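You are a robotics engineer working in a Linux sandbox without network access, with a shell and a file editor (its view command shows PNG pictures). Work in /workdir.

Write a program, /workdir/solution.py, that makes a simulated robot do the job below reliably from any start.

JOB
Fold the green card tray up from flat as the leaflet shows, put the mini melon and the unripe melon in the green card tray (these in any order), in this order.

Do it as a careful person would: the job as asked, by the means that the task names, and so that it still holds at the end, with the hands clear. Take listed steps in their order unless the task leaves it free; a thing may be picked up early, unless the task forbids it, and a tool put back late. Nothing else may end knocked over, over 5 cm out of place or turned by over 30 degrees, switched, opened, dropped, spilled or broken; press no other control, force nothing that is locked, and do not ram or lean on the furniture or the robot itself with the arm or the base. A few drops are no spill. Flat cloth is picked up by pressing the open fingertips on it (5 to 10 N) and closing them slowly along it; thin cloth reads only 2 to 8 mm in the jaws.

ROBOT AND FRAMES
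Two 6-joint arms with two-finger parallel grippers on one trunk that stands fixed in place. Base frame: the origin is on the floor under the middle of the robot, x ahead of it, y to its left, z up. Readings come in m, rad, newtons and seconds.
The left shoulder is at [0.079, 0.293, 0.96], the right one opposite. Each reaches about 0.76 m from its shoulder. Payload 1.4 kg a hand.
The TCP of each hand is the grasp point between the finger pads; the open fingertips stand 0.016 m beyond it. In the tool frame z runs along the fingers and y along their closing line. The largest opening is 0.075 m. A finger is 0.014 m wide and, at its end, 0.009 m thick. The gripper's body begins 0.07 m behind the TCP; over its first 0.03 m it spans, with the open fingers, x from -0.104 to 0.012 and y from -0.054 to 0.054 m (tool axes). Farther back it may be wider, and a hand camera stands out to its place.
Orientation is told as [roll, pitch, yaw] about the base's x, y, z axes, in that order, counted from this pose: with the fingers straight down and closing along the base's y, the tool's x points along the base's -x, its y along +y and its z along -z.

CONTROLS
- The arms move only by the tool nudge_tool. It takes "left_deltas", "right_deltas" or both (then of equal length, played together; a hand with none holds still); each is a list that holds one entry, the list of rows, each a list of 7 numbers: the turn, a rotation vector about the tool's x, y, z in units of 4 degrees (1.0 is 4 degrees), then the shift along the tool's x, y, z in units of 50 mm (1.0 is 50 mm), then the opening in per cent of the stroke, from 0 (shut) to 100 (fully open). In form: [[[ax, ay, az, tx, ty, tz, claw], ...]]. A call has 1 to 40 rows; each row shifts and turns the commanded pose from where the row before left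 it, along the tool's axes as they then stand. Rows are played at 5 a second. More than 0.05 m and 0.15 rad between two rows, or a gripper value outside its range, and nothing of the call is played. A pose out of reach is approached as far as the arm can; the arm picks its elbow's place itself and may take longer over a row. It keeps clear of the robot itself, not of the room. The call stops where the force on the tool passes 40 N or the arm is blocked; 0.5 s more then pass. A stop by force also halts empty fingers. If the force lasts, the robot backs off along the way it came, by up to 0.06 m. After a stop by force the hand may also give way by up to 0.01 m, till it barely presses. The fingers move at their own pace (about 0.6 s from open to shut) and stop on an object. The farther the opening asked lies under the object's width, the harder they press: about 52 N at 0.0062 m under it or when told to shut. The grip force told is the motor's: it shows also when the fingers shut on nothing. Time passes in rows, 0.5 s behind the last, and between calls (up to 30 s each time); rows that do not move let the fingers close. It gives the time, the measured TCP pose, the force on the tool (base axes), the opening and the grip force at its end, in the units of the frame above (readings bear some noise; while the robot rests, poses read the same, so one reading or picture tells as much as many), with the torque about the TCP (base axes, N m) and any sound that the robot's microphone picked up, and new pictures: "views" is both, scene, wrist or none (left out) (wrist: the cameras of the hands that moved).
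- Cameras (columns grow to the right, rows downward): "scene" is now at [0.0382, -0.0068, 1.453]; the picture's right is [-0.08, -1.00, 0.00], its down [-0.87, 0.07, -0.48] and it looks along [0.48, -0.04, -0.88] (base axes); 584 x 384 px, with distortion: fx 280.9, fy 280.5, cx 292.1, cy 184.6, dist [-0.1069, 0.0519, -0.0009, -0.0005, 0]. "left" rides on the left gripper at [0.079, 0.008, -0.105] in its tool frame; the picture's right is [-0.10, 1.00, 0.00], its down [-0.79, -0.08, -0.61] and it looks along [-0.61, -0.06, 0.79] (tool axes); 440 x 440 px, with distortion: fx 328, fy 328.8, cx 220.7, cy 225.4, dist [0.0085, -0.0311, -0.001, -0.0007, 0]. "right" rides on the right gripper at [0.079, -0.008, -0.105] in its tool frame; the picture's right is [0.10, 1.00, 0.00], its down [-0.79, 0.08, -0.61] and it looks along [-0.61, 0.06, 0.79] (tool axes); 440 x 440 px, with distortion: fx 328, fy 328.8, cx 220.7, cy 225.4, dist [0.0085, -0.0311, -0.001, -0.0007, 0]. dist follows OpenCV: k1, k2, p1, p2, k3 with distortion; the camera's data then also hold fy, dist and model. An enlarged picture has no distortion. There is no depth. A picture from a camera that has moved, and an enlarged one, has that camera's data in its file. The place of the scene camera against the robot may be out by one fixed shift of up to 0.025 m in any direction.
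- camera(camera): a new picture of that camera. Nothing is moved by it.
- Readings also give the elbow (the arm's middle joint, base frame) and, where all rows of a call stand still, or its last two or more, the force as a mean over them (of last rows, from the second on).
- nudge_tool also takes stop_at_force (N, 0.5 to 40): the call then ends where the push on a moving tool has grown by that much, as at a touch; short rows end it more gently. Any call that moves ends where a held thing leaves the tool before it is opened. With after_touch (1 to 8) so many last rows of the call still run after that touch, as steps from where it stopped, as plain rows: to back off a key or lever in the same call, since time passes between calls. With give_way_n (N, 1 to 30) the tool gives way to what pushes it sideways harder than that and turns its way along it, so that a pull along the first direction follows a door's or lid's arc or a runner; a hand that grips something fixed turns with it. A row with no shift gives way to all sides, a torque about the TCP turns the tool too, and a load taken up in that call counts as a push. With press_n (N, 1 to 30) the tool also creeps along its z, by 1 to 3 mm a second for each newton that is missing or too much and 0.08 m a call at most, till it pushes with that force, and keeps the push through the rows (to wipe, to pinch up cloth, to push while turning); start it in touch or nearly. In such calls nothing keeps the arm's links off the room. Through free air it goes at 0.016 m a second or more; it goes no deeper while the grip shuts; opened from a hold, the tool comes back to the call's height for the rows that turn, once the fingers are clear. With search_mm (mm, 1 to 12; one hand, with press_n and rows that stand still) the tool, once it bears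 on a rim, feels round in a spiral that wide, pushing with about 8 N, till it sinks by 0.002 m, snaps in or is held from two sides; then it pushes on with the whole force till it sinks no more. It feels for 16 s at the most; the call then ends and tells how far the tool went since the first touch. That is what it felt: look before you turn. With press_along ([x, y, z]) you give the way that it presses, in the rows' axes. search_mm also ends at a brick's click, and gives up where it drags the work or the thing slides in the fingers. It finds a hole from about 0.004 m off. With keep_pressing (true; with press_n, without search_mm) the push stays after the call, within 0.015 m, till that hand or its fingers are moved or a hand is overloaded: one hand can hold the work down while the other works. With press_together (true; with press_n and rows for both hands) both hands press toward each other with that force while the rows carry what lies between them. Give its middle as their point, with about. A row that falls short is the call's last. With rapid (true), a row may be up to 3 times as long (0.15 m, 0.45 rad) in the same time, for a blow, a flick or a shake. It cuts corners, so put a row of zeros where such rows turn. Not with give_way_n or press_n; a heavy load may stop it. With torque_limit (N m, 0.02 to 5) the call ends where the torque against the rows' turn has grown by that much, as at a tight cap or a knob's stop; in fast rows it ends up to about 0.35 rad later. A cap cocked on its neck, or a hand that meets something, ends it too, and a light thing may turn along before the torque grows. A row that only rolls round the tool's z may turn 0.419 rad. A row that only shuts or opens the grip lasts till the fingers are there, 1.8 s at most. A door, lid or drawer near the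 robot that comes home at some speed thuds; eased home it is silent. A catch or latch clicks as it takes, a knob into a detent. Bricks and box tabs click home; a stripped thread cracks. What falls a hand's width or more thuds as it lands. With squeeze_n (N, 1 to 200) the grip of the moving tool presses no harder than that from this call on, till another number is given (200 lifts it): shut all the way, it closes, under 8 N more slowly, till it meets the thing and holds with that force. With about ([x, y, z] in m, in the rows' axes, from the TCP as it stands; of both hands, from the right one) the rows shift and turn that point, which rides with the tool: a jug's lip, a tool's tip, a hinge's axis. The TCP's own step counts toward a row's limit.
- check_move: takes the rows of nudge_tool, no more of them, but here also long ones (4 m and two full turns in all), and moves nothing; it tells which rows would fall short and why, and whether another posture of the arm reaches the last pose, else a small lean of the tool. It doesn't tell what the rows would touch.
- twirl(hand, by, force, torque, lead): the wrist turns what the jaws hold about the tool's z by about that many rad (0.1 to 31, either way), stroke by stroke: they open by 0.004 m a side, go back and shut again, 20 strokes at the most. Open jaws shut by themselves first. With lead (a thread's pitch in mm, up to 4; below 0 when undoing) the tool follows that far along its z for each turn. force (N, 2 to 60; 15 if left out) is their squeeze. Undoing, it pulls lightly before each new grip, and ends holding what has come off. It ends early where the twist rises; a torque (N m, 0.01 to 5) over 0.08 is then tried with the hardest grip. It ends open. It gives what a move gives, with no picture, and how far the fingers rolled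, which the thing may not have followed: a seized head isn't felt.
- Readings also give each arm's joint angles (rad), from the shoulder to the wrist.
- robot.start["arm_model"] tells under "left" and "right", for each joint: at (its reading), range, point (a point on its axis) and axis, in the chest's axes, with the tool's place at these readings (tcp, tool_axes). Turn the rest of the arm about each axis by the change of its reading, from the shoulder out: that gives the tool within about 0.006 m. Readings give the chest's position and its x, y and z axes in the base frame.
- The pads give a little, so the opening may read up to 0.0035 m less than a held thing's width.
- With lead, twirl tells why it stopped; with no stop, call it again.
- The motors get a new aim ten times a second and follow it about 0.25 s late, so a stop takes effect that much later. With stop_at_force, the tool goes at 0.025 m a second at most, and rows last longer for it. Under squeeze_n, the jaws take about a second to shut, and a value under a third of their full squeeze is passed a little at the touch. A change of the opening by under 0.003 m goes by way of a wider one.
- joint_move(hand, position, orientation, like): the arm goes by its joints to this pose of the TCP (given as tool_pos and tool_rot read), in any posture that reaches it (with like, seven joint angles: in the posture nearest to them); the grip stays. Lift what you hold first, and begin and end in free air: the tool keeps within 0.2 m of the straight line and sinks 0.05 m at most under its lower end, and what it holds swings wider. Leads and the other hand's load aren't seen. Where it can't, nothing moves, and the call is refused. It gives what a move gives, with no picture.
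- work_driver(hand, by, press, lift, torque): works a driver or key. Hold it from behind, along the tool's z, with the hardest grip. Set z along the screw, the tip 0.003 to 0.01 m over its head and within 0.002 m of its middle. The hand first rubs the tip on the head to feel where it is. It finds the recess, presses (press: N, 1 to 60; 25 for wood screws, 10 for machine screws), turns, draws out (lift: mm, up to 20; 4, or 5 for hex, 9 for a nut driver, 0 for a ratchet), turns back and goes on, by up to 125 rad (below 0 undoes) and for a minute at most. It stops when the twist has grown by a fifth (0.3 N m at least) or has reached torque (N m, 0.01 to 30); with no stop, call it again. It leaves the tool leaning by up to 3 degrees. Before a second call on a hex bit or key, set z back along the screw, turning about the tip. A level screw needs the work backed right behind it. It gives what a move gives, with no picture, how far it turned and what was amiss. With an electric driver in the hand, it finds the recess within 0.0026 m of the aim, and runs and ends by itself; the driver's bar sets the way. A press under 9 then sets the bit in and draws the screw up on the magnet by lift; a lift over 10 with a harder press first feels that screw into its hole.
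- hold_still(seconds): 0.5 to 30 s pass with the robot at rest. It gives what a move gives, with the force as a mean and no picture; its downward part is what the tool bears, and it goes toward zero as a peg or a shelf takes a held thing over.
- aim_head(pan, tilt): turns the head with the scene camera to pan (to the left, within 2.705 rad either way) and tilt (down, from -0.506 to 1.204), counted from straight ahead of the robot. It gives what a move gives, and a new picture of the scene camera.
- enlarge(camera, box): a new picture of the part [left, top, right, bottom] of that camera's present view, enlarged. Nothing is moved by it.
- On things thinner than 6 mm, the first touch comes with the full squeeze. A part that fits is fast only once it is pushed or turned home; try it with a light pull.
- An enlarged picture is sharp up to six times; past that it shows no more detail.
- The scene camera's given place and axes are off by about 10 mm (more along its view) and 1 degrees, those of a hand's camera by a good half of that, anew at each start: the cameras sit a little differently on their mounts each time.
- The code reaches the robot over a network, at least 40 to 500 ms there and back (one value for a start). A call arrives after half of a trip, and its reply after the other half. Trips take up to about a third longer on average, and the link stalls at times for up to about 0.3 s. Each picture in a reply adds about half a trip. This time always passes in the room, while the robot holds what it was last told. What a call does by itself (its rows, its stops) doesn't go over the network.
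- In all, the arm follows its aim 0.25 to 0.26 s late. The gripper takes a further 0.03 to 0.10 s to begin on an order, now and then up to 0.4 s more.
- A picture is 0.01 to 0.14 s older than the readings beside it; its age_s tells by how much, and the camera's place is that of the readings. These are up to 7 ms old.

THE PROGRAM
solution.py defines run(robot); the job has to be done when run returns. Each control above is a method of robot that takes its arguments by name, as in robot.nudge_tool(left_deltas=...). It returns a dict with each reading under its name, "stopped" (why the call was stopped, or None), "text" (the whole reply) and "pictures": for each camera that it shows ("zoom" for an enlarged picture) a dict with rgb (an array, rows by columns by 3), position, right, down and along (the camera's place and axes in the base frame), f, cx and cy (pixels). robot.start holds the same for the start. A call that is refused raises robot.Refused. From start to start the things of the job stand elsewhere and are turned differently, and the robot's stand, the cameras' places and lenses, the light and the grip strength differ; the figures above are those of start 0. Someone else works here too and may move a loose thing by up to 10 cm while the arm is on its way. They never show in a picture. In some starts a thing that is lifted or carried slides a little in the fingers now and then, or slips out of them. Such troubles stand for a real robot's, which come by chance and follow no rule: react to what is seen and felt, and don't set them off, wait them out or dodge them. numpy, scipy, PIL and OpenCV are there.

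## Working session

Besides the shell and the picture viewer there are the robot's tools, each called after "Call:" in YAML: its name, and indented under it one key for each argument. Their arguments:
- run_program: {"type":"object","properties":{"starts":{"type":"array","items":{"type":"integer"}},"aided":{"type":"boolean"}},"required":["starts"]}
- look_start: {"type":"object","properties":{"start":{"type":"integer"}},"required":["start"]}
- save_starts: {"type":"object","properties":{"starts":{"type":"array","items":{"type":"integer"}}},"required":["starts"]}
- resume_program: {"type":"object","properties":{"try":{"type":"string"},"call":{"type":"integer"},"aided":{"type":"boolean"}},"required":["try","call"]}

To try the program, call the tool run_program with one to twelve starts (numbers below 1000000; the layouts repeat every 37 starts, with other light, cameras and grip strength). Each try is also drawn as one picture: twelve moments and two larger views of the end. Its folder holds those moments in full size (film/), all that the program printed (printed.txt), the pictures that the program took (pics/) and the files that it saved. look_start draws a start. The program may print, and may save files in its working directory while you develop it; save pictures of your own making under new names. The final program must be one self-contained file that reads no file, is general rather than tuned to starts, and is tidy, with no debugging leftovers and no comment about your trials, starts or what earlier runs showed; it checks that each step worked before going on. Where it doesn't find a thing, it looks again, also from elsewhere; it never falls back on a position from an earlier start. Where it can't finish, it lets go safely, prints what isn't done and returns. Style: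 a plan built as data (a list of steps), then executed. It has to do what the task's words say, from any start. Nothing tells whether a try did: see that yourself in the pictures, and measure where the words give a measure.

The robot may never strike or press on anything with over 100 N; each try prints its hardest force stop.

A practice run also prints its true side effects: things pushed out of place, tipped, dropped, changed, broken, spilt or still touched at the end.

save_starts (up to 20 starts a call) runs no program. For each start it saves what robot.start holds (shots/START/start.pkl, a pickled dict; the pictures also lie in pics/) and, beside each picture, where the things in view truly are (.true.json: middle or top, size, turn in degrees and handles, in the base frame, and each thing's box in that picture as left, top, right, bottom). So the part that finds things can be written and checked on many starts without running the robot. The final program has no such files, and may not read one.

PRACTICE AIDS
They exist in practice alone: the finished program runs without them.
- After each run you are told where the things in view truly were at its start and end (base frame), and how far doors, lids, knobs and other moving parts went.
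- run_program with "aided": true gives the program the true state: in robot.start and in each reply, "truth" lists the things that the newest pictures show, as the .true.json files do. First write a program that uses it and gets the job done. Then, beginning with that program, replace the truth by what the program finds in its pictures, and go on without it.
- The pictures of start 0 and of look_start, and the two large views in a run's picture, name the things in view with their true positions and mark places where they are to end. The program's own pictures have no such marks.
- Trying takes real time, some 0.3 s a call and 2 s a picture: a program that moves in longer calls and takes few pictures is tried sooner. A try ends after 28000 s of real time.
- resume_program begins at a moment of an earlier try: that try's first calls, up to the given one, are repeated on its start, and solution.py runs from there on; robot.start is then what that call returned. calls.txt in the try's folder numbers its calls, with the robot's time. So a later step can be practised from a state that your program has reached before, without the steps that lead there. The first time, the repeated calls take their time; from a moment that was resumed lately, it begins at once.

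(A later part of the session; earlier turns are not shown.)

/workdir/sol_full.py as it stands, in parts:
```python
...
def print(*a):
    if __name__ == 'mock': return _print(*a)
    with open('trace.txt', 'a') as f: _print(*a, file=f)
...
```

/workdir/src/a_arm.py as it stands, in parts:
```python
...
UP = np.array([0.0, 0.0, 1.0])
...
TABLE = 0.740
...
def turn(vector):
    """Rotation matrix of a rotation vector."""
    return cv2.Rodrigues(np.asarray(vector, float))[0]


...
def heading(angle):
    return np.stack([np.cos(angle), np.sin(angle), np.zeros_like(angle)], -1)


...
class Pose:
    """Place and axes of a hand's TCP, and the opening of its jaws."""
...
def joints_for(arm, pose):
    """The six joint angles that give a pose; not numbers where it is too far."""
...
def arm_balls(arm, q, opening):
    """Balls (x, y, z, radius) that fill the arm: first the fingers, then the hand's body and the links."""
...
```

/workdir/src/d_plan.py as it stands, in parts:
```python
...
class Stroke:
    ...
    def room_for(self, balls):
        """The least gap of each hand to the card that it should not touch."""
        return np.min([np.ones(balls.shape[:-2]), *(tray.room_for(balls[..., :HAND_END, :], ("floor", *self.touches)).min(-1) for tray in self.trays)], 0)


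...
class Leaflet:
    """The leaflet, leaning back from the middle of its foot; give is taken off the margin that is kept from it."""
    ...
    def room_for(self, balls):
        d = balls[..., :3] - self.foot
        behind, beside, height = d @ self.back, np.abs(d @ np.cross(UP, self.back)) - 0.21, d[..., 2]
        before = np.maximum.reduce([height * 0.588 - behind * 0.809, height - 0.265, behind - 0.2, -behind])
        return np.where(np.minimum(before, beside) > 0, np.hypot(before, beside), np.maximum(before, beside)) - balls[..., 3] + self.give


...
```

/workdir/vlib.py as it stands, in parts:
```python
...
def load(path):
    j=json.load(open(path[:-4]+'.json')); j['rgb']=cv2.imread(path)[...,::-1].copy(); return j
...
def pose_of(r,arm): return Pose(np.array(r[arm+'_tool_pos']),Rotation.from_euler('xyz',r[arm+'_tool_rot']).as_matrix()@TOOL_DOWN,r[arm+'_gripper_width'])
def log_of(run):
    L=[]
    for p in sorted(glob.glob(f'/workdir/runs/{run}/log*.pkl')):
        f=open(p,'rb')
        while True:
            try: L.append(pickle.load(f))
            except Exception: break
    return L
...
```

```bash
cd /workdir; python3 tr.py 060 309 | cut -c1-420
```

```text
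--- 309
survey (.307,.146,-58) W0,-1 share .92 None scene [1 12 -17 -12 -15 5] mounts {'l': [-1.0, -5.0, -2.0], 'r': [6.0, -1.0, -5.0]}; melons m [.557 -.156 .771] u [.563 -.058 .772]; leaflet [.421 .276] 41 False
#23 30s lift far W; hold [45 -14] l at [81 129 -5] z(-.00,.10) x-180; at edge 3 dz 1 True l [84 135 1] F[-3 3 5] w.0; lifted l [85 116 40] F[3 9 -1] w.0; SEE l (.307,.145,-58) W1,11 [+1 E1,-1] ; MOVED blank has no room for this step l [88 156 167] F[1 1 -2] w.0
#44 91s half raise far W, to gain room; hold [45 -13] l at [72 126 -4] z(-.00,-.23) x180; pushed l [69 71 51] F[-1 4 1] w.0; SEE l (.307,.145,-58) W2,44 [-1 E1,2]
#57 drag to (.367,.175,-58) W; SEE l (.351,.181,-66) W1,44 [-1 E1,2] [+1 E2,1] s.92W
#75 drag to (.367,.175,-58) W; SEE l (.357,.173,-67) W1,43 [-1 E2,3] [+1 E2,2] s.91W
#88 drag to (.367,.175,-58) W
#88 167s lift near W; hold [-47 27] r at [39 -137 2] z(-.25,-.19) x-3; at edge 7 dz 3 True r [41 -139 9] F[-3 -2 -1] w.1; lifted r [31 -82 55] F[3 -3 1] w.1; SEE r (.358,.171,-66) W10,43 [-1 E2,3 O2 I-1] [+1 E2,3]
#111 200s fold near W; hold [45 24] r at [89 -135 8] z(-.36,.22) x-175; pushed r [90 -57 59] F[0 -8 -0] w.0; pushed -5 r [88 -41 41] F[4 -7 18] w.0; SEE r (.360,.172,-66) W81,43 [-1 E0,5 O0 I-3] [+1 E-1,2 O2 I-1]
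#138 drag to (.330,.052,-76) W; SEE l (.331,.060,-74) W82,44 [-1 E-1,5] [+1 E0,2] s.92W
#154 314s fold far W; hold [84 -29] l at [36 111 19] z(.36,-.22) x-120; pushed l [32 39 35] F[2 7 1] w.0; pushed -4 l [32 28 23] F[-3 8 16] w.0; SEE l (.331,.062,-74) W82,89 [-1 E-1,-14] [+1 E0,-12 O3 I-1] ; SEE l (.331,.061,-74) W82,89 [-1 E0,-14] [+1 E0,-14]
#182 drag to (.361,.001,-84) W; SEE l (.359,.009,-81) W82,88 [-1 E-1,-14] [+1 E-1,-14] s.92W
#195 394s turn in near ear of left end; hold [39 -1] l at [-171 -84 29] z(.32,-.00) x-33; !! left hand did not get down to its place; SEE l (.358,.006,-81) W66,88 [-1 E-1,-14] [+1 E0,-14] s.93W
#221 433s turn in near ear of left end; !! free arm finds no for its stroke; SEE l (.357,.007,-81) W67,87 [-1 E-1,-13] [+1 E0,-14] s.92W
#237 464s square near ear of left end; !! free arm finds no for its stroke; SEE l (.357,.007,-81) W67,88 [-1 E-1,-13] [+1 E0,-14 O1 I-3] s.92W
#253 494s square near ear of left end; hold [80 2] l at [-172 -93 28] z(-.17,.00) x-31; pushed l [-89 -78 51] F[-1 -1 2] w.1; SEE l (.356,.010,-80) W58,85 [-1 E-1,-14] [+1 E0,-14 O1 I-3] ; SEE l (.357,.007,-80) W58,85 [-1 E-1,-13] [+1 E1,-14 O1 I-3]
#279 551s turn in far ear of left end; hold [39 -2] l at [-169 78 29] z(.00,.00) x-30; pushed l [-86 48 48] F[-3 -3 0] w.0; SEE l (.356,.011,-80) W58,75 [-1 E-1,93] [+1 E0,-15 O1 I-3]
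#297 587s turn in near ear of right end; hold [-40 2] r at [167 -92 29] z(-.17,-.00) x-165; pushed r [85 -85 49] F[2 1 4] w.0; SEE r (.356,.012,-81) W59,76 [-1 E-2,93] [+1 E99,-13]
#320 633s turn in far ear of right end; hold [-80 -0] r at [163 83 29] z(-.32,-.00) x-180; pushed r [83 57 55] F[1 -4 1] w.0; SEE r (.356,.012,-81) W59,75 [-1 E-2,94] [+1 E98,96] ; SEE l (.357,.008,-80) W59,75 [-1 E-1,92] [+1 E101,98]
#349 694s straighten near W; hold [3 -1] r at [94 -110 43] z(-.37,-.00) x-180; pushed r [94 -85 53] F[1 -8 1] w.0; SEE r (.356,.013,-81) W75,75 [-1 E-2,94] [+1 E98,96 O2 I0]
#367 721s straighten near W; hold [4 -2] r at [94 -94 49] z(-.37,.00) x180; pushed r [94 -85 53] F[1 -6 4] w.0; SEE r (.357,.012,-81) W75,75 [-1 E-2,95] [+1 E98,96 O2 I0] ; SEE l (.357,.008,-80) W75,75 [-1 E-1,92] [+1 E100,98]
#384 745s straighten far W; hold [-37 0] r at [93 83 47] z(-.37,.00) x-90; pushed r [93 67 49] F[-0 7 0] w.0; SEE r (.357,.012,-80) W75,89 [-1 E-1,94] [+1 E98,96]
#402 775s lift flap of right end; hold [-39 0] r at [252 -3 -0] z(.10,.00) x-90; at edge 4 dz -6 False r [257 -4 -8] F[8 -1 -1] w.1; lifted r [210 -3 81] F[0 3 -2] w.1; SEE r (.357,.011,-80) W75,89 [-1 E-1,94] [+1 E98,96]
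#419 drag to (.352,.045,-80) W; SEE l (.356,.039,-80) W75,88 [-1 E-1,94] [+1 E98,96] s.87W
#435 820s lift flap of right end; hold [-0 -2] r at [250 -3 -1] z(.10,-.00) x-90; at edge 3 dz -12 True r [257 -5 -11] F[7 0 7] w.3; lifted r [220 -5 75] F[3 0 -2] w.3; SEE r (.357,.038,-80) W75,88 [-1 E-1,94] [+1 E99,97 O0 I3] ; SEE l (.358,.037,-80) W75,88 [-1 E-1,92] [+1 E100,98 O2 I1]
#466 862s lift flap of right end; hold [0 -2] r at [250 -3 -2] z(.10,-.00) x-90; at edge 2 dz -12 True r [256 -5 -11] F[8 0 8] w.0; lifted r [214 -6 75] F[2 -1 -1] w.0; SEE r (.357,.038,-80) W75,88 [-1 E-1,93] [+1 E99,97 O5 I6]
#490 898s raise outer wall of right end; hold [-80 1] r at [251 -4 1] z(-.20,-.00) x-90; pushed r [105 -7 89] F[4 -4 4] w.0; SEE r (.357,.040,-80) W75,88 [+1 E98,95 O48 I16]
#515 941s roll inner wall of right end over; hold [-80 -0] r at [193 -3 88] z(.00,.00) x-90; STOP #522 row31 r 45N; !! right hand was stopped: row31 r 45N; SEE l (.358,.037,-81) W75,88 [+1 E97,98 O52 I74] s.87W
#535 975s roll inner wall of right end over; hold [-79 -2] r at [134 -2 95] z(-.08,.32) x-92; STOP #548 row29 r 44N; !! right hand was stopped: row29 r 44N; SEE l (.358,.037,-81) W75,86 [-1 E-1,92 O2 I-2] [+1 E96,98 O53 I74] s.89W
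#561 1047s roll inner wall of right end over; hold [-78 -0] r at [133 -4 92] z(-.00,-.17) x-90; pushed r [95 -7 50] F[2 8 35] w35.8; pinched r [100 -8 51] F[1 6 31] w29.0; STOP #577 row6 r 42N; pressed r [94 -12 59] F[3 -0 9] w38.2; pinched r [99 -17 49] F[-1 6 33] w33.8; STOP #580 row7 r 42N; pressed r [93 -23 58] F[1 -0 7] w46.1; pinched r [97 -24 51] F[-0 3 30] w39.3; STOP #583 row9 r 40N; pressed r [91 -35 57] F[
#605 1159s roll inner wall of right end over; hold [-78 0] r at [134 -5 92] z(-.00,-.17) x-90; STOP #618 row31 r 42N; !! right hand was stopped: row31 r 42N; SEE l (.348,.039,-83) W76,85 [-1 E-1,91 O3 I-3] [+1 E101,99 O52 I73] s.90W; Stopped: could not roll inner wall of right end over Not done: close right end; close left end; bring tray within reach; put melons in tray.
```

View /workdir/runs/060_start88/film.png

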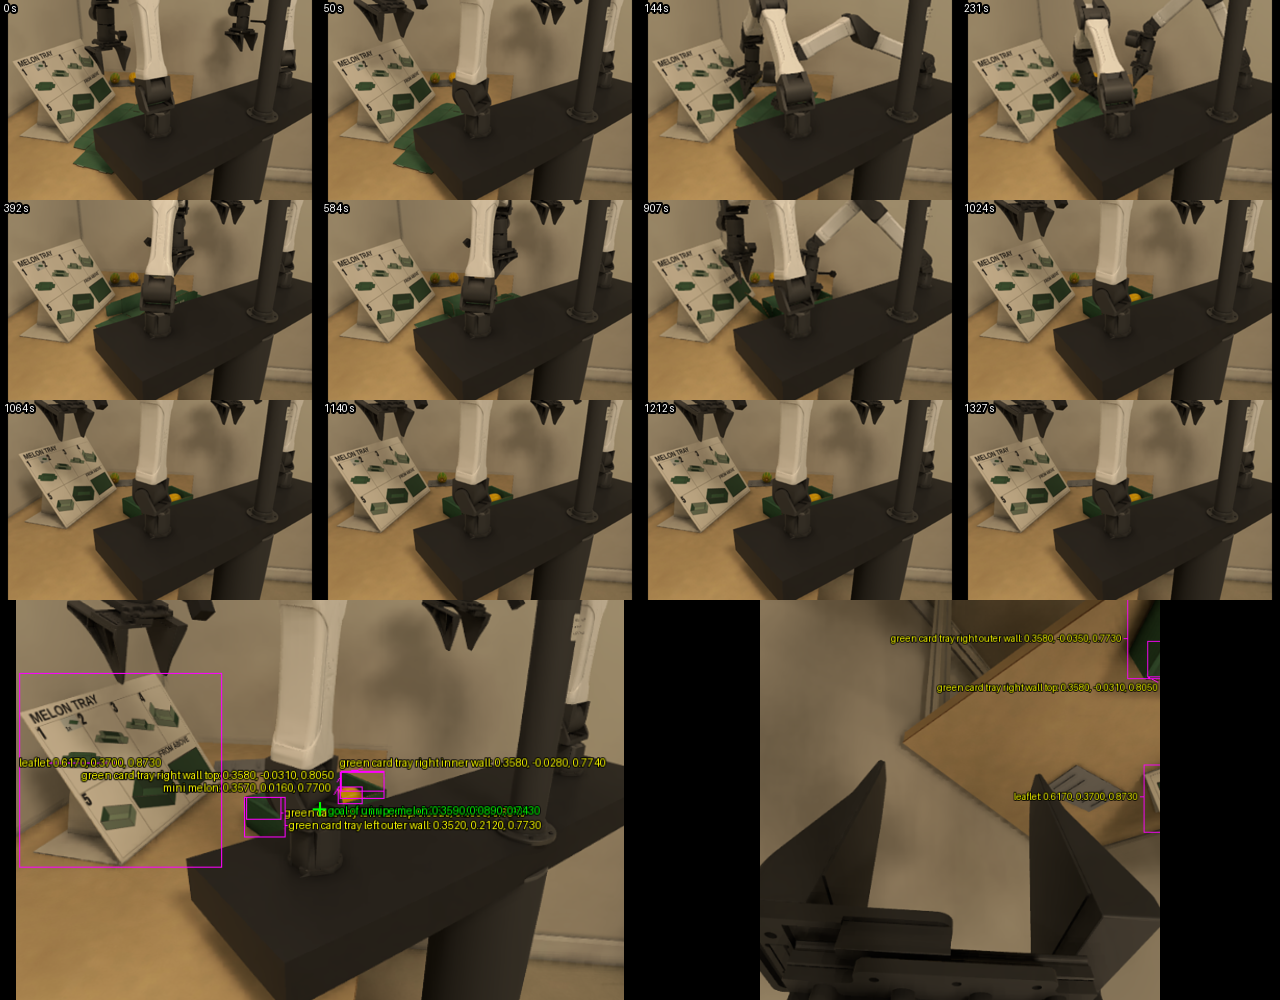

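```bash
cd /workdir; grep -n "leaflet" runs/060_start88/trace.txt runs/060_start310/trace.txt; grep -n -B1 -A3 "^47[0-9]" runs/060_start88/calls.txt | cut -c1-200 | head -20; ls runs/060_start88/pics | tail -40 | tr '\n' ' '; cat sh.py; cat t11.py
```

```text
runs/060_start88/trace.txt:3:leaflet [0.503 0.296] 45 False
runs/060_start310/trace.txt:3:leaflet [0.483 0.313] 44 False
469-469 1018.8 s enlarge
470:470 1023.3 s nudge_tool
471:471 1023.6 s camera
472:472 1024.3 s camera
473:473 1030.7 s nudge_tool
474:474 1032.0 s nudge_tool
475:475 1033.2 s nudge_tool
476:476 1034.2 s joint_move
477:477 1039.2 s nudge_tool
478:478 1039.5 s camera
479:479 1040.0 s camera
480-480 1040.5 s enlarge
481-481 1041.3 s camera
482-482 1041.9 s enlarge
591_left.json 591_left.png 596_scene.json 596_scene.png 598_left.json 598_left.png 600_left.json 600_left.png 602_left.json 602_left.png 604_scene.json 604_scene.png 606_left.json 606_left.png 608_left.json 608_left.png 610_left.json 610_left.png 613_right.json 613_right.png 615_right.json 615_right.png 617_right.json 617_right.png 624_right.json 624_right.png 625_zoom.json 625_zoom.png 637_right.json 637_right.png 638_zoom.json 638_zoom.png 640_scene.json 640_scene.png 642_left.json 642_left.png 644_left.json 644_left.png 646_left.json 646_left.png """sh.py RUN_startN cols scale n1 n2 ... | a-b : montage of logged pictures"""
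from vlib import *
run=sys.argv[1]; S=shots_of(run); ns=[]
for a in sys.argv[4:]:
    if '-' in a: lo,hi=map(int,a.split('-')); ns+=[n for n in S if lo<=n<=hi]
    else: ns.append(int(a))
ims=[]
for n in ns:
    im=decode(S[n][1])['rgb'][...,::-1]; s=float(sys.argv[3])*440/max(im.shape[:2])
    im=cv2.resize(im,None,fx=s,fy=s,interpolation=cv2.INTER_AREA).copy(); cv2.putText(im,f'{n} {S[n][0]}',(4,16),0,.5,(255,255,255),1); ims.append(im)
montage(ims,int(sys.argv[2])); print(ns)
from vlib import *
run,a,b=sys.argv[1],int(sys.argv[2]),int(sys.argv[3])
for it in log_of(run):
    if it[0]=='call' and a<=it[1]<=b and not it[5]:
        k,r=it[3],it[4]; arm=next((n[:-7] for n in k if n.endswith('_deltas')),k.get('hand','left'))
        rows=np.array(k.get(arm+'_deltas',[[[0]*7]])[0])
        print(it[1],it[2][:5],arm[0],len(rows),f"len {length(rows[:,3:6]).sum()*50:.0f}",{n:v for n,v in k.items() if n in('press_n','squeeze_n')},f"{r['clock']:.1f}",*[f"{x[0]} {(pose_of(r,x).tip*1e3).round()} F{np.round(r[x+'_wrist_force'])} w{r[x+'_gripper_width']*1e3:.1f} g{r[x+'_finger_force']:.0f}" for x in ARMS],r['heard'])
```

```bash
cd /workdir; python3 t11.py 060_start88 473 477 | cut -c1-150; cat > t71.py <<'E'
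from vlib import *
run=sys.argv[1]; L=log_of(run); calls={it[1]:it for it in L if it[0]=='call'}
est=Leaflet(np.array([*map(float,sys.argv[2:4]),TABLE]),heading(np.radians(float(sys.argv[4]))))
true=Leaflet(np.array([.539,.374,TABLE])-.0965*heading(np.radians(43)),heading(np.radians(43)))
for n in range(int(sys.argv[5]),int(sys.argv[6])):
    it=calls[n]
    if 'left_deltas' not in it[3]: continue
    p=pose_of(calls[n-1][4],'left'); out=[]
    for row in it[3]['left_deltas'][0]:
        p=Pose(p.p+p.R@np.array(row[3:6])*.05,p.R@turn(np.radians(4)*np.array(row[:3])),row[6]/100*.075)
        b=arm_balls('left',joints_for('left',p),p.opening); r=true.room_for(b); i=np.nanargmin(r) if not np.isnan(r).all() else 0
        out.append((r[i],est.room_for(b).min(),i,b[i]))
    k=int(np.nanargmin([o[0] for o in out])); d=out[k][3][:3]-true.foot
    if out[k][0]<.04: print(n,len(out),'min at',k,np.round(out[k][:3],3),'behind,beside,h',np.round([d@true.back,d@np.cross(UP,true.back),d[2],out[k][3][3]],3),'last',np.round(out[-1][:3],3))
E
python3 t71.py 060_start88 .503 .296 45 2 590; echo; python3 t71.py 060_start310 .483 .313 44 2 600; grep -n "HAND_END\|FINGERS_END" src/a_arm.py | head -3; python3 - <<'E'
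import json,glob
for f in sorted(glob.glob('shots/88/*/*scene*.true.json')+glob.glob('shots/14/*/*scene*.true.json'))[:1]:
    print([t for t in json.load(open(f)) if t['name']=='leaflet'])
E
```

```text
473 nudge l 28 len 627 {} 1030.7 l [710. 273. 948.] F[-4.  1.  0.] w74.7 g0 r [ 343. -287. 1070.] F[ 0. -0.  0.] w74.4 g0 
474 nudge r 2 len 0 {} 1032.0 l [710. 273. 948.] F[-3.  1. -0.] w74.7 g0 r [ 343. -287. 1070.] F[-0.  0. -1.] w74.4 g0 
475 nudge l 2 len 0 {} 1033.2 l [710. 273. 948.] F[-3.  0.  0.] w74.7 g0 r [ 343. -287. 1070.] F[-1. -1. -1.] w74.4 g0 
476 joint l 1 len 0 {} 1034.2 l [710. 273. 949.] F[-0.  0. -0.] w74.7 g0 r [ 343. -287. 1070.] F[-0. -0.  0.] w74.4 g0 
477 nudge l 21 len 454 {} 1039.2 l [ 320.  410. 1067.] F[2. 0. 2.] w74.7 g0 r [ 343. -287. 1070.] F[ 0. -0. -1.] w74.4 g0 
50 6 min at 5 [0.018 0.032 0.   ] behind,beside,h [-0.017 -0.042  0.02   0.007] last [0.018 0.032 0.   ]
51 1 min at 0 [0.015 0.029 0.   ] behind,beside,h [-0.017 -0.043  0.013  0.007] last [0.015 0.029 0.   ]
52 2 min at 1 [0.01  0.027 0.   ] behind,beside,h [-0.017 -0.041  0.005  0.007] last [0.01  0.027 0.   ]
53 2 min at 0 [0.009 0.026 0.   ] behind,beside,h [-0.016 -0.041  0.003  0.007] last [0.009 0.026 0.   ]
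54 6 min at 0 [0.019 0.036 0.   ] behind,beside,h [-0.026 -0.038  0.009  0.007] last [0.054 0.07  1.   ]
55 13 min at 0 [0.027 0.044 0.   ] behind,beside,h [-0.034 -0.038  0.004  0.007] last [0.063 0.077 0.   ]
56 6 min at 5 [0.023 0.038 0.   ] behind,beside,h [ 0.011 -0.058  0.067  0.007] last [0.023 0.038 0.   ]
132 6 min at 5 [ 0.005  0.023 32.   ] behind,beside,h [ 0.05  -0.166  0.107  0.017] last [ 0.005  0.023 32.   ]
133 1 min at 0 [ 0.     0.018 32.   ] behind,beside,h [ 0.049 -0.167  0.097  0.017] last [ 0.     0.018 32.   ]
134 2 min at 1 [-0.004  0.014 32.   ] behind,beside,h [ 0.049 -0.166  0.09   0.017] last [-0.004  0.014 32.   ]
135 2 min at 1 [-0.006  0.012 32.   ] behind,beside,h [ 0.048 -0.167  0.086  0.017] last [-0.006  0.012 32.   ]
136 17 min at 0 [ 0.007  0.025 32.   ] behind,beside,h [ 0.039 -0.163  0.095  0.017] last [ 0.103  0.119 32.   ]
200 5 min at 4 [ 0.018  0.03  22.   ] behind,beside,h [0.051 0.019 0.13  0.017] last [ 0.018  0.03  22.   ]
201 27 min at 0 [ 0.019  0.031 22.   ] behind,beside,h [0.051 0.02  0.132 0.017] last [ 0.099  0.113 22.   ]
373 6 min at 5 [ 0.017  0.028 32.   ] behind,beside,h [0.045 0.089 0.121 0.017] last [ 0.017  0.028 32.   ]
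374 1 min at 0 [ 0.013  0.024 32.   ] behind,beside,h [0.044 0.09  0.112 0.017] last [ 0.013  0.024 32.   ]
375 2 min at 1 [ 0.009  0.019 32.   ] behind,beside,h [0.044 0.089 0.104 0.017] last [ 0.009  0.019 32.   ]
376 2 min at 1 [ 0.007  0.017 32.   ] behind,beside,h [0.043 0.087 0.099 0.017] last [ 0.007  0.017 32.   ]
377 6 min at 0 [ 0.015  0.025 32.   ] behind,beside,h [0.039 0.084 0.107 0.017] last [ 0.024  0.035 32.   ]
378 13 min at 0 [ 0.018  0.029 32.   ] behind,beside,h [0.033 0.074 0.105 0.017] last [ 0.093  0.105 10.   ]
397 6 min at 5 [ 0.023  0.031 22.   ] behind,beside,h [0.034 0.181 0.114 0.017] last [ 0.023  0.031 22.   ]
398 1 min at 0 [ 0.019  0.027 22.   ] behind,beside,h [0.034 0.183 0.108 0.017] last [ 0.019  0.027 22.   ]
399 2 min at 1 [ 0.014  0.021 22.   ] behind,beside,h [0.035 0.183 0.1   0.017] last [ 0.014  0.021 22.   ]
400 2 min at 1 [ 0.011  0.019 22.   ] behind,beside,h [0.034 0.182 0.094 0.017] last [ 0.011  0.019 22.   ]
401 22 min at 0 [ 0.019  0.027 22.   ] behind,beside,h [0.03  0.179 0.102 0.017] last [ 0.168  0.179 22.   ]
473 28 min at 23 [-0.012  0.006 11.   ] behind,beside,h [ 0.105 -0.197  0.135  0.007] last [ 0.047  0.049 41.   ]
475 2 min at 0 [-0.006  0.012 11.   ] behind,beside,h [ 0.127 -0.184  0.176  0.007] last [-0.006  0.012 11.   ]
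477 21 min at 0 [-0.002  0.015  0.   ] behind,beside,h [ 0.18  -0.156  0.256  0.007] last [0.211 0.221 0.   ]
508 31 min at 17 [0.022 0.039 0.   ] behind,beside,h [ 0.163 -0.137  0.273  0.007] last [ 0.045  0.049 41.   ]
510 8 min at 7 [ 0.009  0.02  41.   ] behind,beside,h [ 0.079 -0.23   0.144  0.02 ] last [ 0.009  0.02  41.   ]
511 24 min at 10 [-0.002  0.001 41.   ] behind,beside,h [ 0.081 -0.228  0.113  0.02 ] last [ 0.035  0.042 41.   ]
513 21 min at 6 [-0.013  0.005  0.   ] behind,beside,h [ 0.165 -0.187  0.217  0.007] last [0.21 0.22 0.  ]
530 31 min at 17 [0.024 0.041 0.   ] behind,beside,h [ 0.157 -0.157  0.268  0.007] last [ 0.025  0.044 41.   ]
532 8 min at 4 [ 0.022  0.035 41.   ] behind,beside,h [ 0.069 -0.234  0.156  0.02 ] last [ 0.036  0.021 41.   ]
533 25 min at 10 [ 0.029  0.001 41.   ] behind,beside,h [ 0.084 -0.259  0.098  0.02 ] last [ 0.056  0.046 41.   ]
535 31 min at 9 [0.028 0.046 0.   ] behind,beside,h [ 0.148 -0.185  0.263  0.007] last [0.211 0.221 0.   ]
544 30 min at 18 [0.007 0.025 0.   ] behind,beside,h [ 0.147 -0.166  0.226  0.007] last [ 0.051  0.069 41.   ]
546 9 min at 5 [ 0.037  0.037 41.   ] behind,beside,h [ 0.063 -0.255  0.146  0.02 ] last [ 0.057  0.031 41.   ]
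549 36 min at 17 [0.039 0.057 0.   ] behind,beside,h [ 0.138 -0.159  0.269  0.007] last [0.21 0.22 0.  ]

36 6 min at 5 [0.016 0.027 0.   ] behind,beside,h [-0.014 -0.011  0.02   0.007] last [0.016 0.027 0.   ]
37 1 min at 0 [0.013 0.025 0.   ] behind,beside,h [-0.015 -0.011  0.014  0.007] last [0.013 0.025 0.   ]
38 2 min at 1 [0.009 0.022 0.   ] behind,beside,h [-0.015 -0.011  0.007  0.007] last [0.009 0.022 0.   ]
39 2 min at 0 [0.008 0.022 0.   ] behind,beside,h [-0.015 -0.011  0.003  0.007] last [0.008 0.022 0.   ]
40 6 min at 0 [0.018 0.032 0.   ] behind,beside,h [-0.025 -0.009  0.007  0.007] last [0.054 0.066 1.   ]
41 13 min at 0 [0.025 0.039 0.   ] behind,beside,h [-0.032 -0.008  0.004  0.007] last [0.062 0.073 0.   ]
42 6 min at 5 [0.017 0.029 0.   ] behind,beside,h [ 0.017 -0.03   0.064  0.007] last [0.017 0.029 0.   ]
156 6 min at 5 [ 0.025  0.038 32.   ] behind,beside,h [ 0.017 -0.184  0.094  0.017] last [ 0.025  0.038 32.   ]
157 1 min at 0 [ 0.02   0.034 32.   ] behind,beside,h [ 0.016 -0.185  0.085  0.017] last [ 0.02   0.034 32.   ]
158 2 min at 1 [ 0.016  0.03  32.   ] behind,beside,h [ 0.015 -0.184  0.077  0.017] last [ 0.016  0.03  32.   ]
159 2 min at 1 [ 0.013  0.027 32.   ] behind,beside,h [ 0.016 -0.183  0.072  0.017] last [ 0.013  0.027 32.   ]
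160 17 min at 0 [ 0.028  0.042 32.   ] behind,beside,h [ 0.004 -0.181  0.082  0.017] last [ 0.128  0.141 32.   ]
225 5 min at 4 [ 0.025  0.036 22.   ] behind,beside,h [ 0.048 -0.021  0.137  0.017] last [ 0.025  0.036 22.   ]
226 29 min at 0 [ 0.026  0.038 22.   ] behind,beside,h [ 0.047 -0.022  0.138  0.017] last [ 0.108  0.12  22.   ]
404 6 min at 5 [ 0.018  0.029 10.   ] behind,beside,h [0.029 0.062 0.092 0.012] last [ 0.018  0.029 10.   ]
405 1 min at 0 [ 0.014  0.025 10.   ] behind,beside,h [0.03  0.064 0.086 0.012] last [ 0.014  0.025 10.   ]
406 2 min at 1 [ 0.011  0.021 10.   ] behind,beside,h [0.029 0.063 0.079 0.012] last [ 0.011  0.021 10.   ]
407 2 min at 1 [ 0.007  0.017 10.   ] behind,beside,h [0.029 0.063 0.073 0.012] last [ 0.007  0.017 10.   ]
408 6 min at 0 [ 0.013  0.023 10.   ] behind,beside,h [0.026 0.059 0.078 0.012] last [ 0.021  0.031 32.   ]
409 13 min at 0 [ 0.019  0.03  10.   ] behind,beside,h [0.018 0.046 0.077 0.012] last [ 0.091  0.102 10.   ]
428 6 min at 5 [ 0.03  0.04 32.  ] behind,beside,h [0.036 0.111 0.13  0.017] last [ 0.03  0.04 32.  ]
429 1 min at 0 [ 0.026  0.035 32.   ] behind,beside,h [0.037 0.112 0.123 0.017] last [ 0.026  0.035 32.   ]
430 2 min at 1 [ 0.021  0.03  32.   ] behind,beside,h [0.036 0.112 0.114 0.017] last [ 0.021  0.03  32.   ]
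431 2 min at 1 [ 0.018  0.027 32.   ] behind,beside,h [0.036 0.111 0.109 0.017] last [ 0.018  0.027 32.   ]
432 22 min at 0 [ 0.023  0.033 32.   ] behind,beside,h [0.033 0.107 0.114 0.017] last [ 0.162  0.174 32.   ]
490 17 min at 9 [0.037 0.051 0.   ] behind,beside,h [ 0.085 -0.144  0.192  0.007] last [ 0.107  0.12  41.   ]
521 31 min at 17 [0.028 0.041 0.   ] behind,beside,h [ 0.157 -0.146  0.275  0.007] last [ 0.05   0.064 41.   ]
523 9 min at 6 [-0.007  0.    41.   ] behind,beside,h [ 0.089 -0.221  0.131  0.02 ] last [ 0.007  0.002 41.   ]
524 24 min at 10 [ 0.004 -0.    41.   ] behind,beside,h [ 0.11  -0.234  0.078  0.02 ] last [ 0.022  0.018 41.   ]
525 5 min at 0 [ 0.027  0.028 41.   ] behind,beside,h [ 0.06  -0.255  0.103  0.02 ] last [ 0.038  0.044 41.   ]
526 33 min at 10 [0.01  0.024 0.   ] behind,beside,h [ 0.166 -0.2    0.257  0.007] last [0.209 0.217 0.   ]
529 33 min at 32 [ 0.017  0.031 41.   ] behind,beside,h [ 0.066 -0.207  0.154  0.02 ] last [ 0.017  0.031 41.   ]
531 25 min at 0 [ 0.016  0.03  41.   ] behind,beside,h [ 0.065 -0.206  0.151  0.02 ] last [ 0.038  0.033 45.   ]
533 5 min at 4 [ 0.021  0.035 41.   ] behind,beside,h [ 0.096 -0.198  0.203  0.02 ] last [ 0.021  0.035 41.   ]
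535 36 min at 13 [ 0.024  0.037 11.   ] behind,beside,h [ 0.148 -0.166  0.256  0.007] last [0.212 0.22  0.   ]
538 33 min at 32 [ 0.019  0.033 41.   ] behind,beside,h [ 0.065 -0.208  0.155  0.02 ] last [ 0.019  0.033 41.   ]
540 25 min at 0 [ 0.017  0.031 41.   ] behind,beside,h [ 0.066 -0.206  0.153  0.02 ] last [ 0.038  0.034 45.   ]
541 24 min at 0 [ 0.039  0.051 41.   ] behind,beside,h [ 0.064 -0.23   0.181  0.02 ] last [ 0.056  0.069 41.   ]
542 5 min at 4 [ 0.022  0.036 41.   ] behind,beside,h [ 0.097 -0.198  0.204  0.02 ] last [ 0.022  0.036 41.   ]
544 36 min at 13 [ 0.023  0.036 11.   ] behind,beside,h [ 0.148 -0.166  0.255  0.007] last [0.211 0.219 0.   ]
547 33 min at 32 [ 0.018  0.032 41.   ] behind,beside,h [ 0.067 -0.211  0.157  0.02 ] last [ 0.018  0.032 41.   ]
549 25 min at 0 [ 0.018  0.032 41.   ] behind,beside,h [ 0.065 -0.206  0.154  0.02 ] last [ 0.039  0.033 32.   ]
550 24 min at 0 [ 0.04   0.052 41.   ] behind,beside,h [ 0.063 -0.23   0.182  0.02 ] last [ 0.057  0.07  41.   ]
551 5 min at 4 [ 0.022  0.036 41.   ] behind,beside,h [ 0.096 -0.199  0.204  0.02 ] last [ 0.022  0.036 41.   ]
553 36 min at 13 [ 0.023  0.036 11.   ] behind,beside,h [ 0.149 -0.167  0.256  0.007] last [0.211 0.219 0.   ]
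556 15 min at 11 [0.019 0.033 0.   ] behind,beside,h [ 0.053 -0.196  0.118  0.007] last [0.061 0.072 8.   ]
560 5 min at 2 [ 0.039  0.045 10.   ] behind,beside,h [ 0.05  -0.251  0.121  0.012] last [ 0.041  0.044 10.   ]
570 17 min at 4 [0.017 0.031 0.   ] behind,beside,h [ 0.117 -0.201  0.201  0.007] last [0.211 0.219 0.   ]
195:FINGERS_END, HAND_END = 2 * len(FINGER_BALLS), len(HAND_BALLS)
196:BALL_SIDES = np.sign(HAND_BALLS[:, 1]) * (np.arange(HAND_END) < FINGERS_END)Traceback (most recent call last):
  File "<stdin>", line 3, in <module>
TypeError: string indices must be integers, not 'str'
```

```bash
cd /workdir; cat src/a_arm.py | sed -n 60,234p; grep -n "def find_leaflet" -A32 src/e_see.py; grep -n "def find_melons" -B32 -A45 src/e_see.py
```

```text
def axes(z, x):
    """Tool axes with the fingers along z and the camera's side as near to x as can be."""
    z = unit(z)
    x = unit(x - z * each(dot(x, z)))
    return np.stack([x, np.cross(z, x), z], -1)


# ------------------------------------------------------------------ the arms

ARMS = ("left", "right")
OTHER = {"left": "right", "right": "left"}
MIRROR = {"left": -1, "right": 1}
ARM_BASE = {"left": np.array([0.06, 0.3, 0.96]), "right": np.array([0.06, -0.3, 0.96])}
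SHOULDER, UPPER_ARM, FOREARM, WRIST, ELBOW_BEND = 0.02, 0.264, 0.2523, 0.0741, 0.24
WRIST_TO_TCP = np.array([0.0441, 0.0, 0.1662])
JOINT_LOW = np.array([-2.583, -1.536, ELBOW_BEND + 0.1, -1.536, 0.035, -2.01])
JOINT_HIGH = np.array([3.019, 2.059, 3.054, 1.536, 3.107, 2.01])
JOINT_STIFFNESS = np.array([200.0, 200.0, 200.0, 20.0, 20.0, 20.0])
FINGERTIP = np.array([0.0, 0.0, 0.016])
FINGER_WIDTH, FINGER_THICKNESS, FULL_OPENING = 0.014, 0.009, 0.075


@dataclass
class Pose:
    """Place and axes of a hand's TCP, and the opening of its jaws."""
    p: np.ndarray
    R: np.ndarray
    opening: float = 0.0

    def shifted(self, by):
        return Pose(self.p + by, self.R, self.opening)

    def opened(self, opening):
        return Pose(self.p, self.R, opening)

    @property
    def tip(self):
        return self.p + self.R @ FINGERTIP


def joints_for(arm, pose):
    """The six joint angles that give a pose; not numbers where it is too far."""
    wrist = pose.p - pose.R @ WRIST_TO_TCP - ARM_BASE[arm]
    swing = np.arctan2(wrist[..., 1], wrist[..., 0])
    out, z = heading(swing), pose.R[..., 2]
    yaw = np.arcsin(np.clip(dot(z, heading(swing + np.pi / 2)), -1, 1))
    pitch = np.arctan2(dot(z, out), z[..., 2]) % (2 * np.pi)
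    ahead = dot(wrist, out) - SHOULDER - WRIST * np.sin(pitch)
    above = wrist[..., 2] - WRIST * np.cos(pitch)
    cosine = (ahead ** 2 + above ** 2 - UPPER_ARM ** 2 - FOREARM ** 2) / (2 * UPPER_ARM * FOREARM)
    elbow = np.arccos(np.where(np.abs(cosine) <= 1, cosine, np.nan))
    shoulder = np.arctan2(ahead, above) - np.arctan2(FOREARM * np.sin(elbow), UPPER_ARM + FOREARM * cosine)
    unrolled = out * each(np.cos(pitch)) - UP * each(np.sin(pitch))
    roll = np.arctan2(-dot(unrolled, pose.R[..., 1]), dot(unrolled, pose.R[..., 0]))
    m = MIRROR[arm]
    return np.stack([m * swing, shoulder, elbow + ELBOW_BEND, pitch - shoulder - elbow - ELBOW_BEND,
                     np.pi / 2 - m * yaw, m * roll], -1)


def joint_room(q):
    """How far the nearest joint is from the end of its range."""
    return np.nan_to_num(np.minimum(q - JOINT_LOW, JOINT_HIGH - q).min(-1), nan=-1.0)


def spare_reach(q):
    """About how much farther the arm could stretch."""
    return 0.0645 * ((q[..., 2] - ELBOW_BEND) ** 2 - (JOINT_LOW[2] - ELBOW_BEND) ** 2)


def chain(arm, q, opening=0.0):
    """The pose at these joint angles, with a point on each joint's axis and the axes."""
    m, q = MIRROR[arm], np.moveaxis(q, -1, 0)
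    out, side = heading(m * q[0]), heading(m * q[0] + np.pi / 2)

    def link(angle):
        return out * each(np.sin(angle)) + UP * each(np.cos(angle))

    pitch, yaw, roll = q[1] + q[2] + q[3], each(m * (np.pi / 2 - q[4])), each(m * q[5])
    shoulder = ARM_BASE[arm] + SHOULDER * out
    elbow = shoulder + UPPER_ARM * link(q[1])
    wrist = elbow + FOREARM * link(q[1] + q[2] - ELBOW_BEND)
    centre = wrist + WRIST * link(pitch)
    unrolled, z = link(pitch + np.pi / 2), link(pitch) * np.cos(yaw) + side * np.sin(yaw)
    R = axes(z, unrolled * np.cos(roll) + np.cross(z, unrolled) * np.sin(roll))
    return (Pose(centre + R @ WRIST_TO_TCP, R, opening),
            np.stack([shoulder - SHOULDER * out, shoulder, elbow, wrist, centre, centre]),
            np.stack([m * np.cross(out, side), side, side, side, m * unrolled, m * z]))


def pushing_joints(arm, pose, force):
    """The aim under which the soft joints hold this pose and push with the fingertips."""
    q = joints_for(arm, pose)
    _, points, directions = chain(arm, q)
    return q + np.moveaxis(dot(directions, np.cross(pose.tip - points, force)), 0, -1) / JOINT_STIFFNESS


def pushing(arm, pose, force):
    q = pushing_joints(arm, pose, force)
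    return pose if np.isnan(q).any() else chain(arm, q, pose.opening)[0]


def raised(arm, q, height):
    """Joint angles on the way up till the fingertips are this high: straight up, but by the shoulder alone where that would
    stretch the elbow or bend the wrist too far, for then the arm follows poorly."""
    way, pose = [q], chain(arm, q)[0]
    while pose.tip[2] < height and len(way) < 12:
        q = joints_for(arm, pose.shifted(UP * 0.025))
        easy = joint_room(q) > 0.05 and q[2] > min(way[0][2], 0.6) and q[3] < 1.26
        way.append(q if easy else way[-1] - [0, 0.05, 0, 0, 0, 0])
        pose = chain(arm, way[-1])[0]
    return way


def joint_way(corners):
    """Joint angles in small steps along straight lines between the corners."""
    way = [corners[0]]
    for a, b in zip(corners, corners[1:]):
        count = int(np.ceil(np.abs((b - a) / [0.08, 0.08, 0.1, 0.12, 0.12, 0.13]).max()))
        way += [a + (b - a) * (k + 1) / count for k in range(count)]
    return np.array(way)


def ball_row(start, end, radius, count):
    centres = np.linspace(start, end, count, axis=-2)
    return np.concatenate([centres, np.full_like(centres[..., :1], radius)], -1)


FINGER_BALLS = np.vstack([ball_row((0, 0.0045, 0.010), (0, 0.0045, -0.012), 0.007, 3),
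                          ball_row((-0.008, 0.0085, -0.025), (-0.008, 0.0135, -0.06), 0.014, 3),
                          ball_row((-0.02, 0.0075, -0.018), (-0.09, 0.0135, -0.06), 0.012, 5)])
HAND_BALLS = np.vstack([FINGER_BALLS, FINGER_BALLS * [1, -1, 1, 1],
                        *(ball_row((-0.089, y, -0.085), (-0.003, y, -0.085), 0.017, 5) for y in (-0.039, 0, 0.039)),
                        ball_row((0.02, 0, -0.1), (0.06, 0, -0.105), 0.008, 4), [[0.083, 0, -0.11, 0.02]],
                        ball_row((-0.044, 0, -0.11), (-0.044, 0, -0.166), 0.036, 3)])
FINGERS_END, HAND_END = 2 * len(FINGER_BALLS), len(HAND_BALLS)
BALL_SIDES = np.sign(HAND_BALLS[:, 1]) * (np.arange(HAND_END) < FINGERS_END)


def arm_balls(arm, q, opening):
    """Balls (x, y, z, radius) that fill the arm: first the fingers, then the hand's body and the links."""
    pose, (_, shoulder, elbow, wrist, centre, _), directions = chain(arm, q)
    local = HAND_BALLS[:, :3] + each(each(opening) * BALL_SIDES) * [0, 0.5, 0]
    hand = pose.p[..., None, :] + local @ np.swapaxes(pose.R, -1, -2)
    along = unit(wrist - elbow)
    knee = elbow + 0.06 * (along * np.sin(ELBOW_BEND) + np.cross(along, directions[1]) * np.cos(ELBOW_BEND))
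    return np.concatenate([np.concatenate([hand, np.ones_like(hand[..., :1]) * HAND_BALLS[:, 3:]], -1),
                           ball_row(centre, centre - 0.076 * MIRROR[arm] * directions[4], 0.04, 3),
                           ball_row(centre, wrist, 0.04, 3), ball_row(wrist, knee, 0.04, 8),
                           ball_row(knee, elbow, 0.051, 2), ball_row(elbow, shoulder, 0.04, 7)], -2)


def ball_gaps(a, b):
    """The gap of each ball in a to each in b."""
    square = each(dot(a[..., :3], a[..., :3])) + dot(b[:, :3], b[:, :3]) - 2 * a[..., :3] @ b[:, :3].T
    return np.sqrt(np.maximum(square, 0)) - a[..., 3:] - b[:, 3]


def gap_between(a, b):
    """The least gap of each set of balls in a to the set b."""
    return ball_gaps(a, b).min((-2, -1))


def overhang(R, lead):
    """The angle by which the leading side of the shut fingers hangs over; a card's edge sticks under it."""
    edges = R @ np.array([(x, y, -1) for x in (0, -1) for y in (-0.27, 0.27)]).T
    return np.arctan2(lead @ edges, UP @ edges).max(-1)


def touching(point, R, lead, thickness):
    """The pose in which a fingertip this thick reaches down to a point's height and, along lead, just up to it."""
    below, ahead = (each(np.abs(way @ R[..., :2]) @ [FINGER_WIDTH / 2, thickness / 2]) for way in (UP, lead))
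    return Pose(point - R @ FINGERTIP + UP * below - lead * ahead, R, np.zeros(R.shape[:-2]))


332:def find_leaflet(views):
333-    """The leaflet: paper and green drawings, with neither just beside or below them."""
334-    grid = np.array(list(product(np.arange(-0.255, 0.26, 0.03), np.arange(-0.045, 0.33, 0.03))))
335-    inside = (np.abs(grid[:, 0]) < 0.21) & (grid[:, 1] > 0)
336-    points = np.column_stack([np.where(grid[:, 1] > 0, 0.588, 1) * grid[:, 1], grid[:, 0], 0.809 * np.maximum(grid[:, 1], 0)])
337-    maps = []
338-    for view in views:
339-        greenness, warmth, brightness = np.moveaxis(view.ratios, -1, 0)
340-        table = (greenness < 0) & (warmth > 1.5 * WARM)
341-        paper = (warmth < WARM / 2) & (brightness > np.median(brightness[table]) - 0.1)
342-        drawn = cv2.dilate(np.uint8((greenness > GREEN) & (cv2.blur(np.float32(paper), (31, 31)) > 0.15)), np.ones((5, 5))) > 0
343-        maps.append((view, np.float32(np.where(drawn, 1.5, 0.5 * paper * ~view.robot - table))))
344-    (x, y, yaw), _ = best_placing(points, np.where(inside, 1.0, -1.0), maps, (0.55, 0.1, 0), (0.35, 0.55, 1.6))
345-    return Leaflet(np.array([x, y, TABLE]), heading(yaw))
346-
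347-
348-def find_table(views, tray):
349-    """The outline of the table top as far as it is known: all between the patches that most views show in its warm colour,
350-    and what lies under the flat tray behind the straight front edge."""
351-    grid, votes = np.stack(np.meshgrid(np.arange(0.05, 0.9, 0.005), np.arange(-0.5, 0.6, 0.005), [TABLE]), -1)[:, :, 0], 0
352-    for view in views:
353-        pixels = view.project(grid)[0]
354-        warmth, shown = sample(view.ratios[..., 1], pixels), sample(np.float32(~view.robot), pixels) > 0.99
355-        usual = np.median(np.append(warmth[shown & (warmth > 1.5 * WARM)], 2 * WARM))
356-        votes = votes + shown * np.sign(0.3 * usual - np.abs(warmth - usual))
357-    seen = np.vstack([grid[cv2.morphologyEx(np.uint8(votes > 1), cv2.MORPH_OPEN, np.ones((5, 5))) > 0], tray.at(0, 0)])
358-    inward = max(heading(np.radians(np.arange(-60, 61, 2))), key=lambda way: ((seen @ way < (seen @ way).min() + 0.012) & (seen[:, 0] > 0.27)).sum())
359-    card = MODEL.place(MODEL.frames(tray), slice(None))[0]
360-    return cv2.convexHull(np.float32([*seen, *card[card @ inward > (seen @ inward).min()]])[:, :2].copy())
361-
362-
363-def fruit_map(view):
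364-    greenness, warmth, _ = np.moveaxis(view.ratios, -1, 0)
349-    """The outline of the table top as far as it is known: all between the patches that most views show in its warm colour,
350-    and what lies under the flat tray behind the straight front edge."""
351-    grid, votes = np.stack(np.meshgrid(np.arange(0.05, 0.9, 0.005), np.arange(-0.5, 0.6, 0.005), [TABLE]), -1)[:, :, 0], 0
352-    for view in views:
353-        pixels = view.project(grid)[0]
354-        warmth, shown = sample(view.ratios[..., 1], pixels), sample(np.float32(~view.robot), pixels) > 0.99
355-        usual = np.median(np.append(warmth[shown & (warmth > 1.5 * WARM)], 2 * WARM))
356-        votes = votes + shown * np.sign(0.3 * usual - np.abs(warmth - usual))
357-    seen = np.vstack([grid[cv2.morphologyEx(np.uint8(votes > 1), cv2.MORPH_OPEN, np.ones((5, 5))) > 0], tray.at(0, 0)])
358-    inward = max(heading(np.radians(np.arange(-60, 61, 2))), key=lambda way: ((seen @ way < (seen @ way).min() + 0.012) & (seen[:, 0] > 0.27)).sum())
359-    card = MODEL.place(MODEL.frames(tray), slice(None))[0]
360-    return cv2.convexHull(np.float32([*seen, *card[card @ inward > (seen @ inward).min()]])[:, :2].copy())
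361-
362-
363-def fruit_map(view):
364-    greenness, warmth, _ = np.moveaxis(view.ratios, -1, 0)
365-    return cv2.morphologyEx(np.float32(greenness + warmth > 0.75), cv2.MORPH_OPEN, np.ones((3, 3)))
366-
367-
368-def unripe_map(view, fruit):
369-    """The part of the fruit that is the unripe melon: all that its green patches span, for its stripes and ends are yellow."""
370-    size = 2 * int(0.15 * np.sqrt(fruit.sum())) + 1
371-    green = (cv2.blur((view.ratios[..., 0] + 0.08) * fruit, (size, size)) > 0) & (fruit > 0)
372-    count, blobs = cv2.connectedComponents(np.uint8(fruit))
373-    spanned = np.zeros(fruit.shape, np.uint8)
374-    for blob in (blobs == label for label in range(1, count)):
375-        if green[blob].mean() > 0.08:
376-            hull = cv2.fillConvexPoly(np.zeros_like(spanned), cv2.convexHull(cv2.findNonZero(np.uint8(green & blob))), 1)
377-            spanned |= blob if hull[blob].mean() > 0.8 else hull
378-    return spanned > 0
379-
380-
381:def find_melons(view):
382-    """The melons that a view shows, by name, each with the share of its outline that is seen."""
383-    fruit = fruit_map(view)
384-    green = unripe_map(view, fruit)
385-    blind = np.pad(view.robot[6:-6, 6:-6], 6, constant_values=True)
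386-    found = {}
387-    for name, kind, glow in zip(MELONS, (~green, green), (0.0, -1.2)):
388-        outlines, _ = cv2.findContours(np.uint8(kind & (fruit > 0)), cv2.RETR_EXTERNAL, cv2.CHAIN_APPROX_NONE)
389-        hidden = blind | (cv2.dilate(fruit * ~kind, np.ones((5, 5))) > 0)
390-        rims = [outline[~hidden[outline[:, 0, 1], outline[:, 0, 0]], 0] for outline in sorted(outlines, key=cv2.contourArea)[-3:]]
391-        sights = [fit_melon(view, rim, glow) for rim in rims if len(rim) > 16]
392-        if sights := [(melon, share) for melon, share in sights if share > 0.45 and (np.abs(melon.centre - [0.55, 0, MELON_HEIGHT]) < [0.5, 0.7, 0.045]).all()]:
393-            found[name] = max(sights, key=lambda sight: sight[1] * view.project(sight[0].centre)[1])
394-    return found
395-
396-
397-def fit_melon(view, rim, glow):
398-    """The lying melon whose outline runs through the rim's pixels; by its colour it looks about glow pixels larger than it is."""
399-    middle, radius = cv2.minEnclosingCircle(np.float32(rim))
400-    distance = 0.034 * view.f / radius
401-    rays = unit(view.rays(rim[::len(rim) // 100 + 1].astype(float)))
402-    height_doubt = 0.002 + np.hypot(view.doubt[2], view.doubt[3] * distance)
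403-
404-    def misfits(x):
405-        balls = Melon(x[:3], x[3]).balls(9)
406-        return (length(np.cross(balls[:, :3] - view.position, rays[:, None])) - balls[:, 3]).min(1) * view.f / distance - x[4]
407-
408-    def costs(x):
409-        noise = 0.5 + 0.001 * view.f / distance
410-        robust = np.arctan(misfits(x) / noise) * np.sqrt(40 / len(rays))
411-        return [*robust, (x[2] - MELON_HEIGHT) / height_doubt, (x[4] - glow) / np.hypot(0.6, 0.025 * radius)]
412-
413-    centre = view.position + unit(view.rays(np.array(middle))) * distance
414-    best = min((least_squares(costs, [*centre, yaw, glow], x_scale=[0.01, 0.01, 0.01, 0.5, 1], max_nfev=30) for yaw in (0, 1, 2)),
415-               key=lambda fit: fit.cost)
416-    scale = view.project(best.x[:3])[1]
417-    return Melon(best.x[:3], best.x[3]), (np.abs(misfits(best.x)) < 1 + 0.002 * scale).mean() * min(len(rim) / (6 * MELON_WIDE * scale), 1)
418-
419-
420-class Play:
421-    """How far a hand truly is from its readings (shift and turn), learnt as if its joints and its base were each a little off."""
422-    scatter = np.repeat([0.003, 0.014], 3)
423-
424-    def __init__(self, arm):
425-        self.arm, self.knowledge, self.evidence = arm, np.diag(np.repeat([0.01, 0.04, 0.007], 3) ** -2.0), np.zeros(9)
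426-
```

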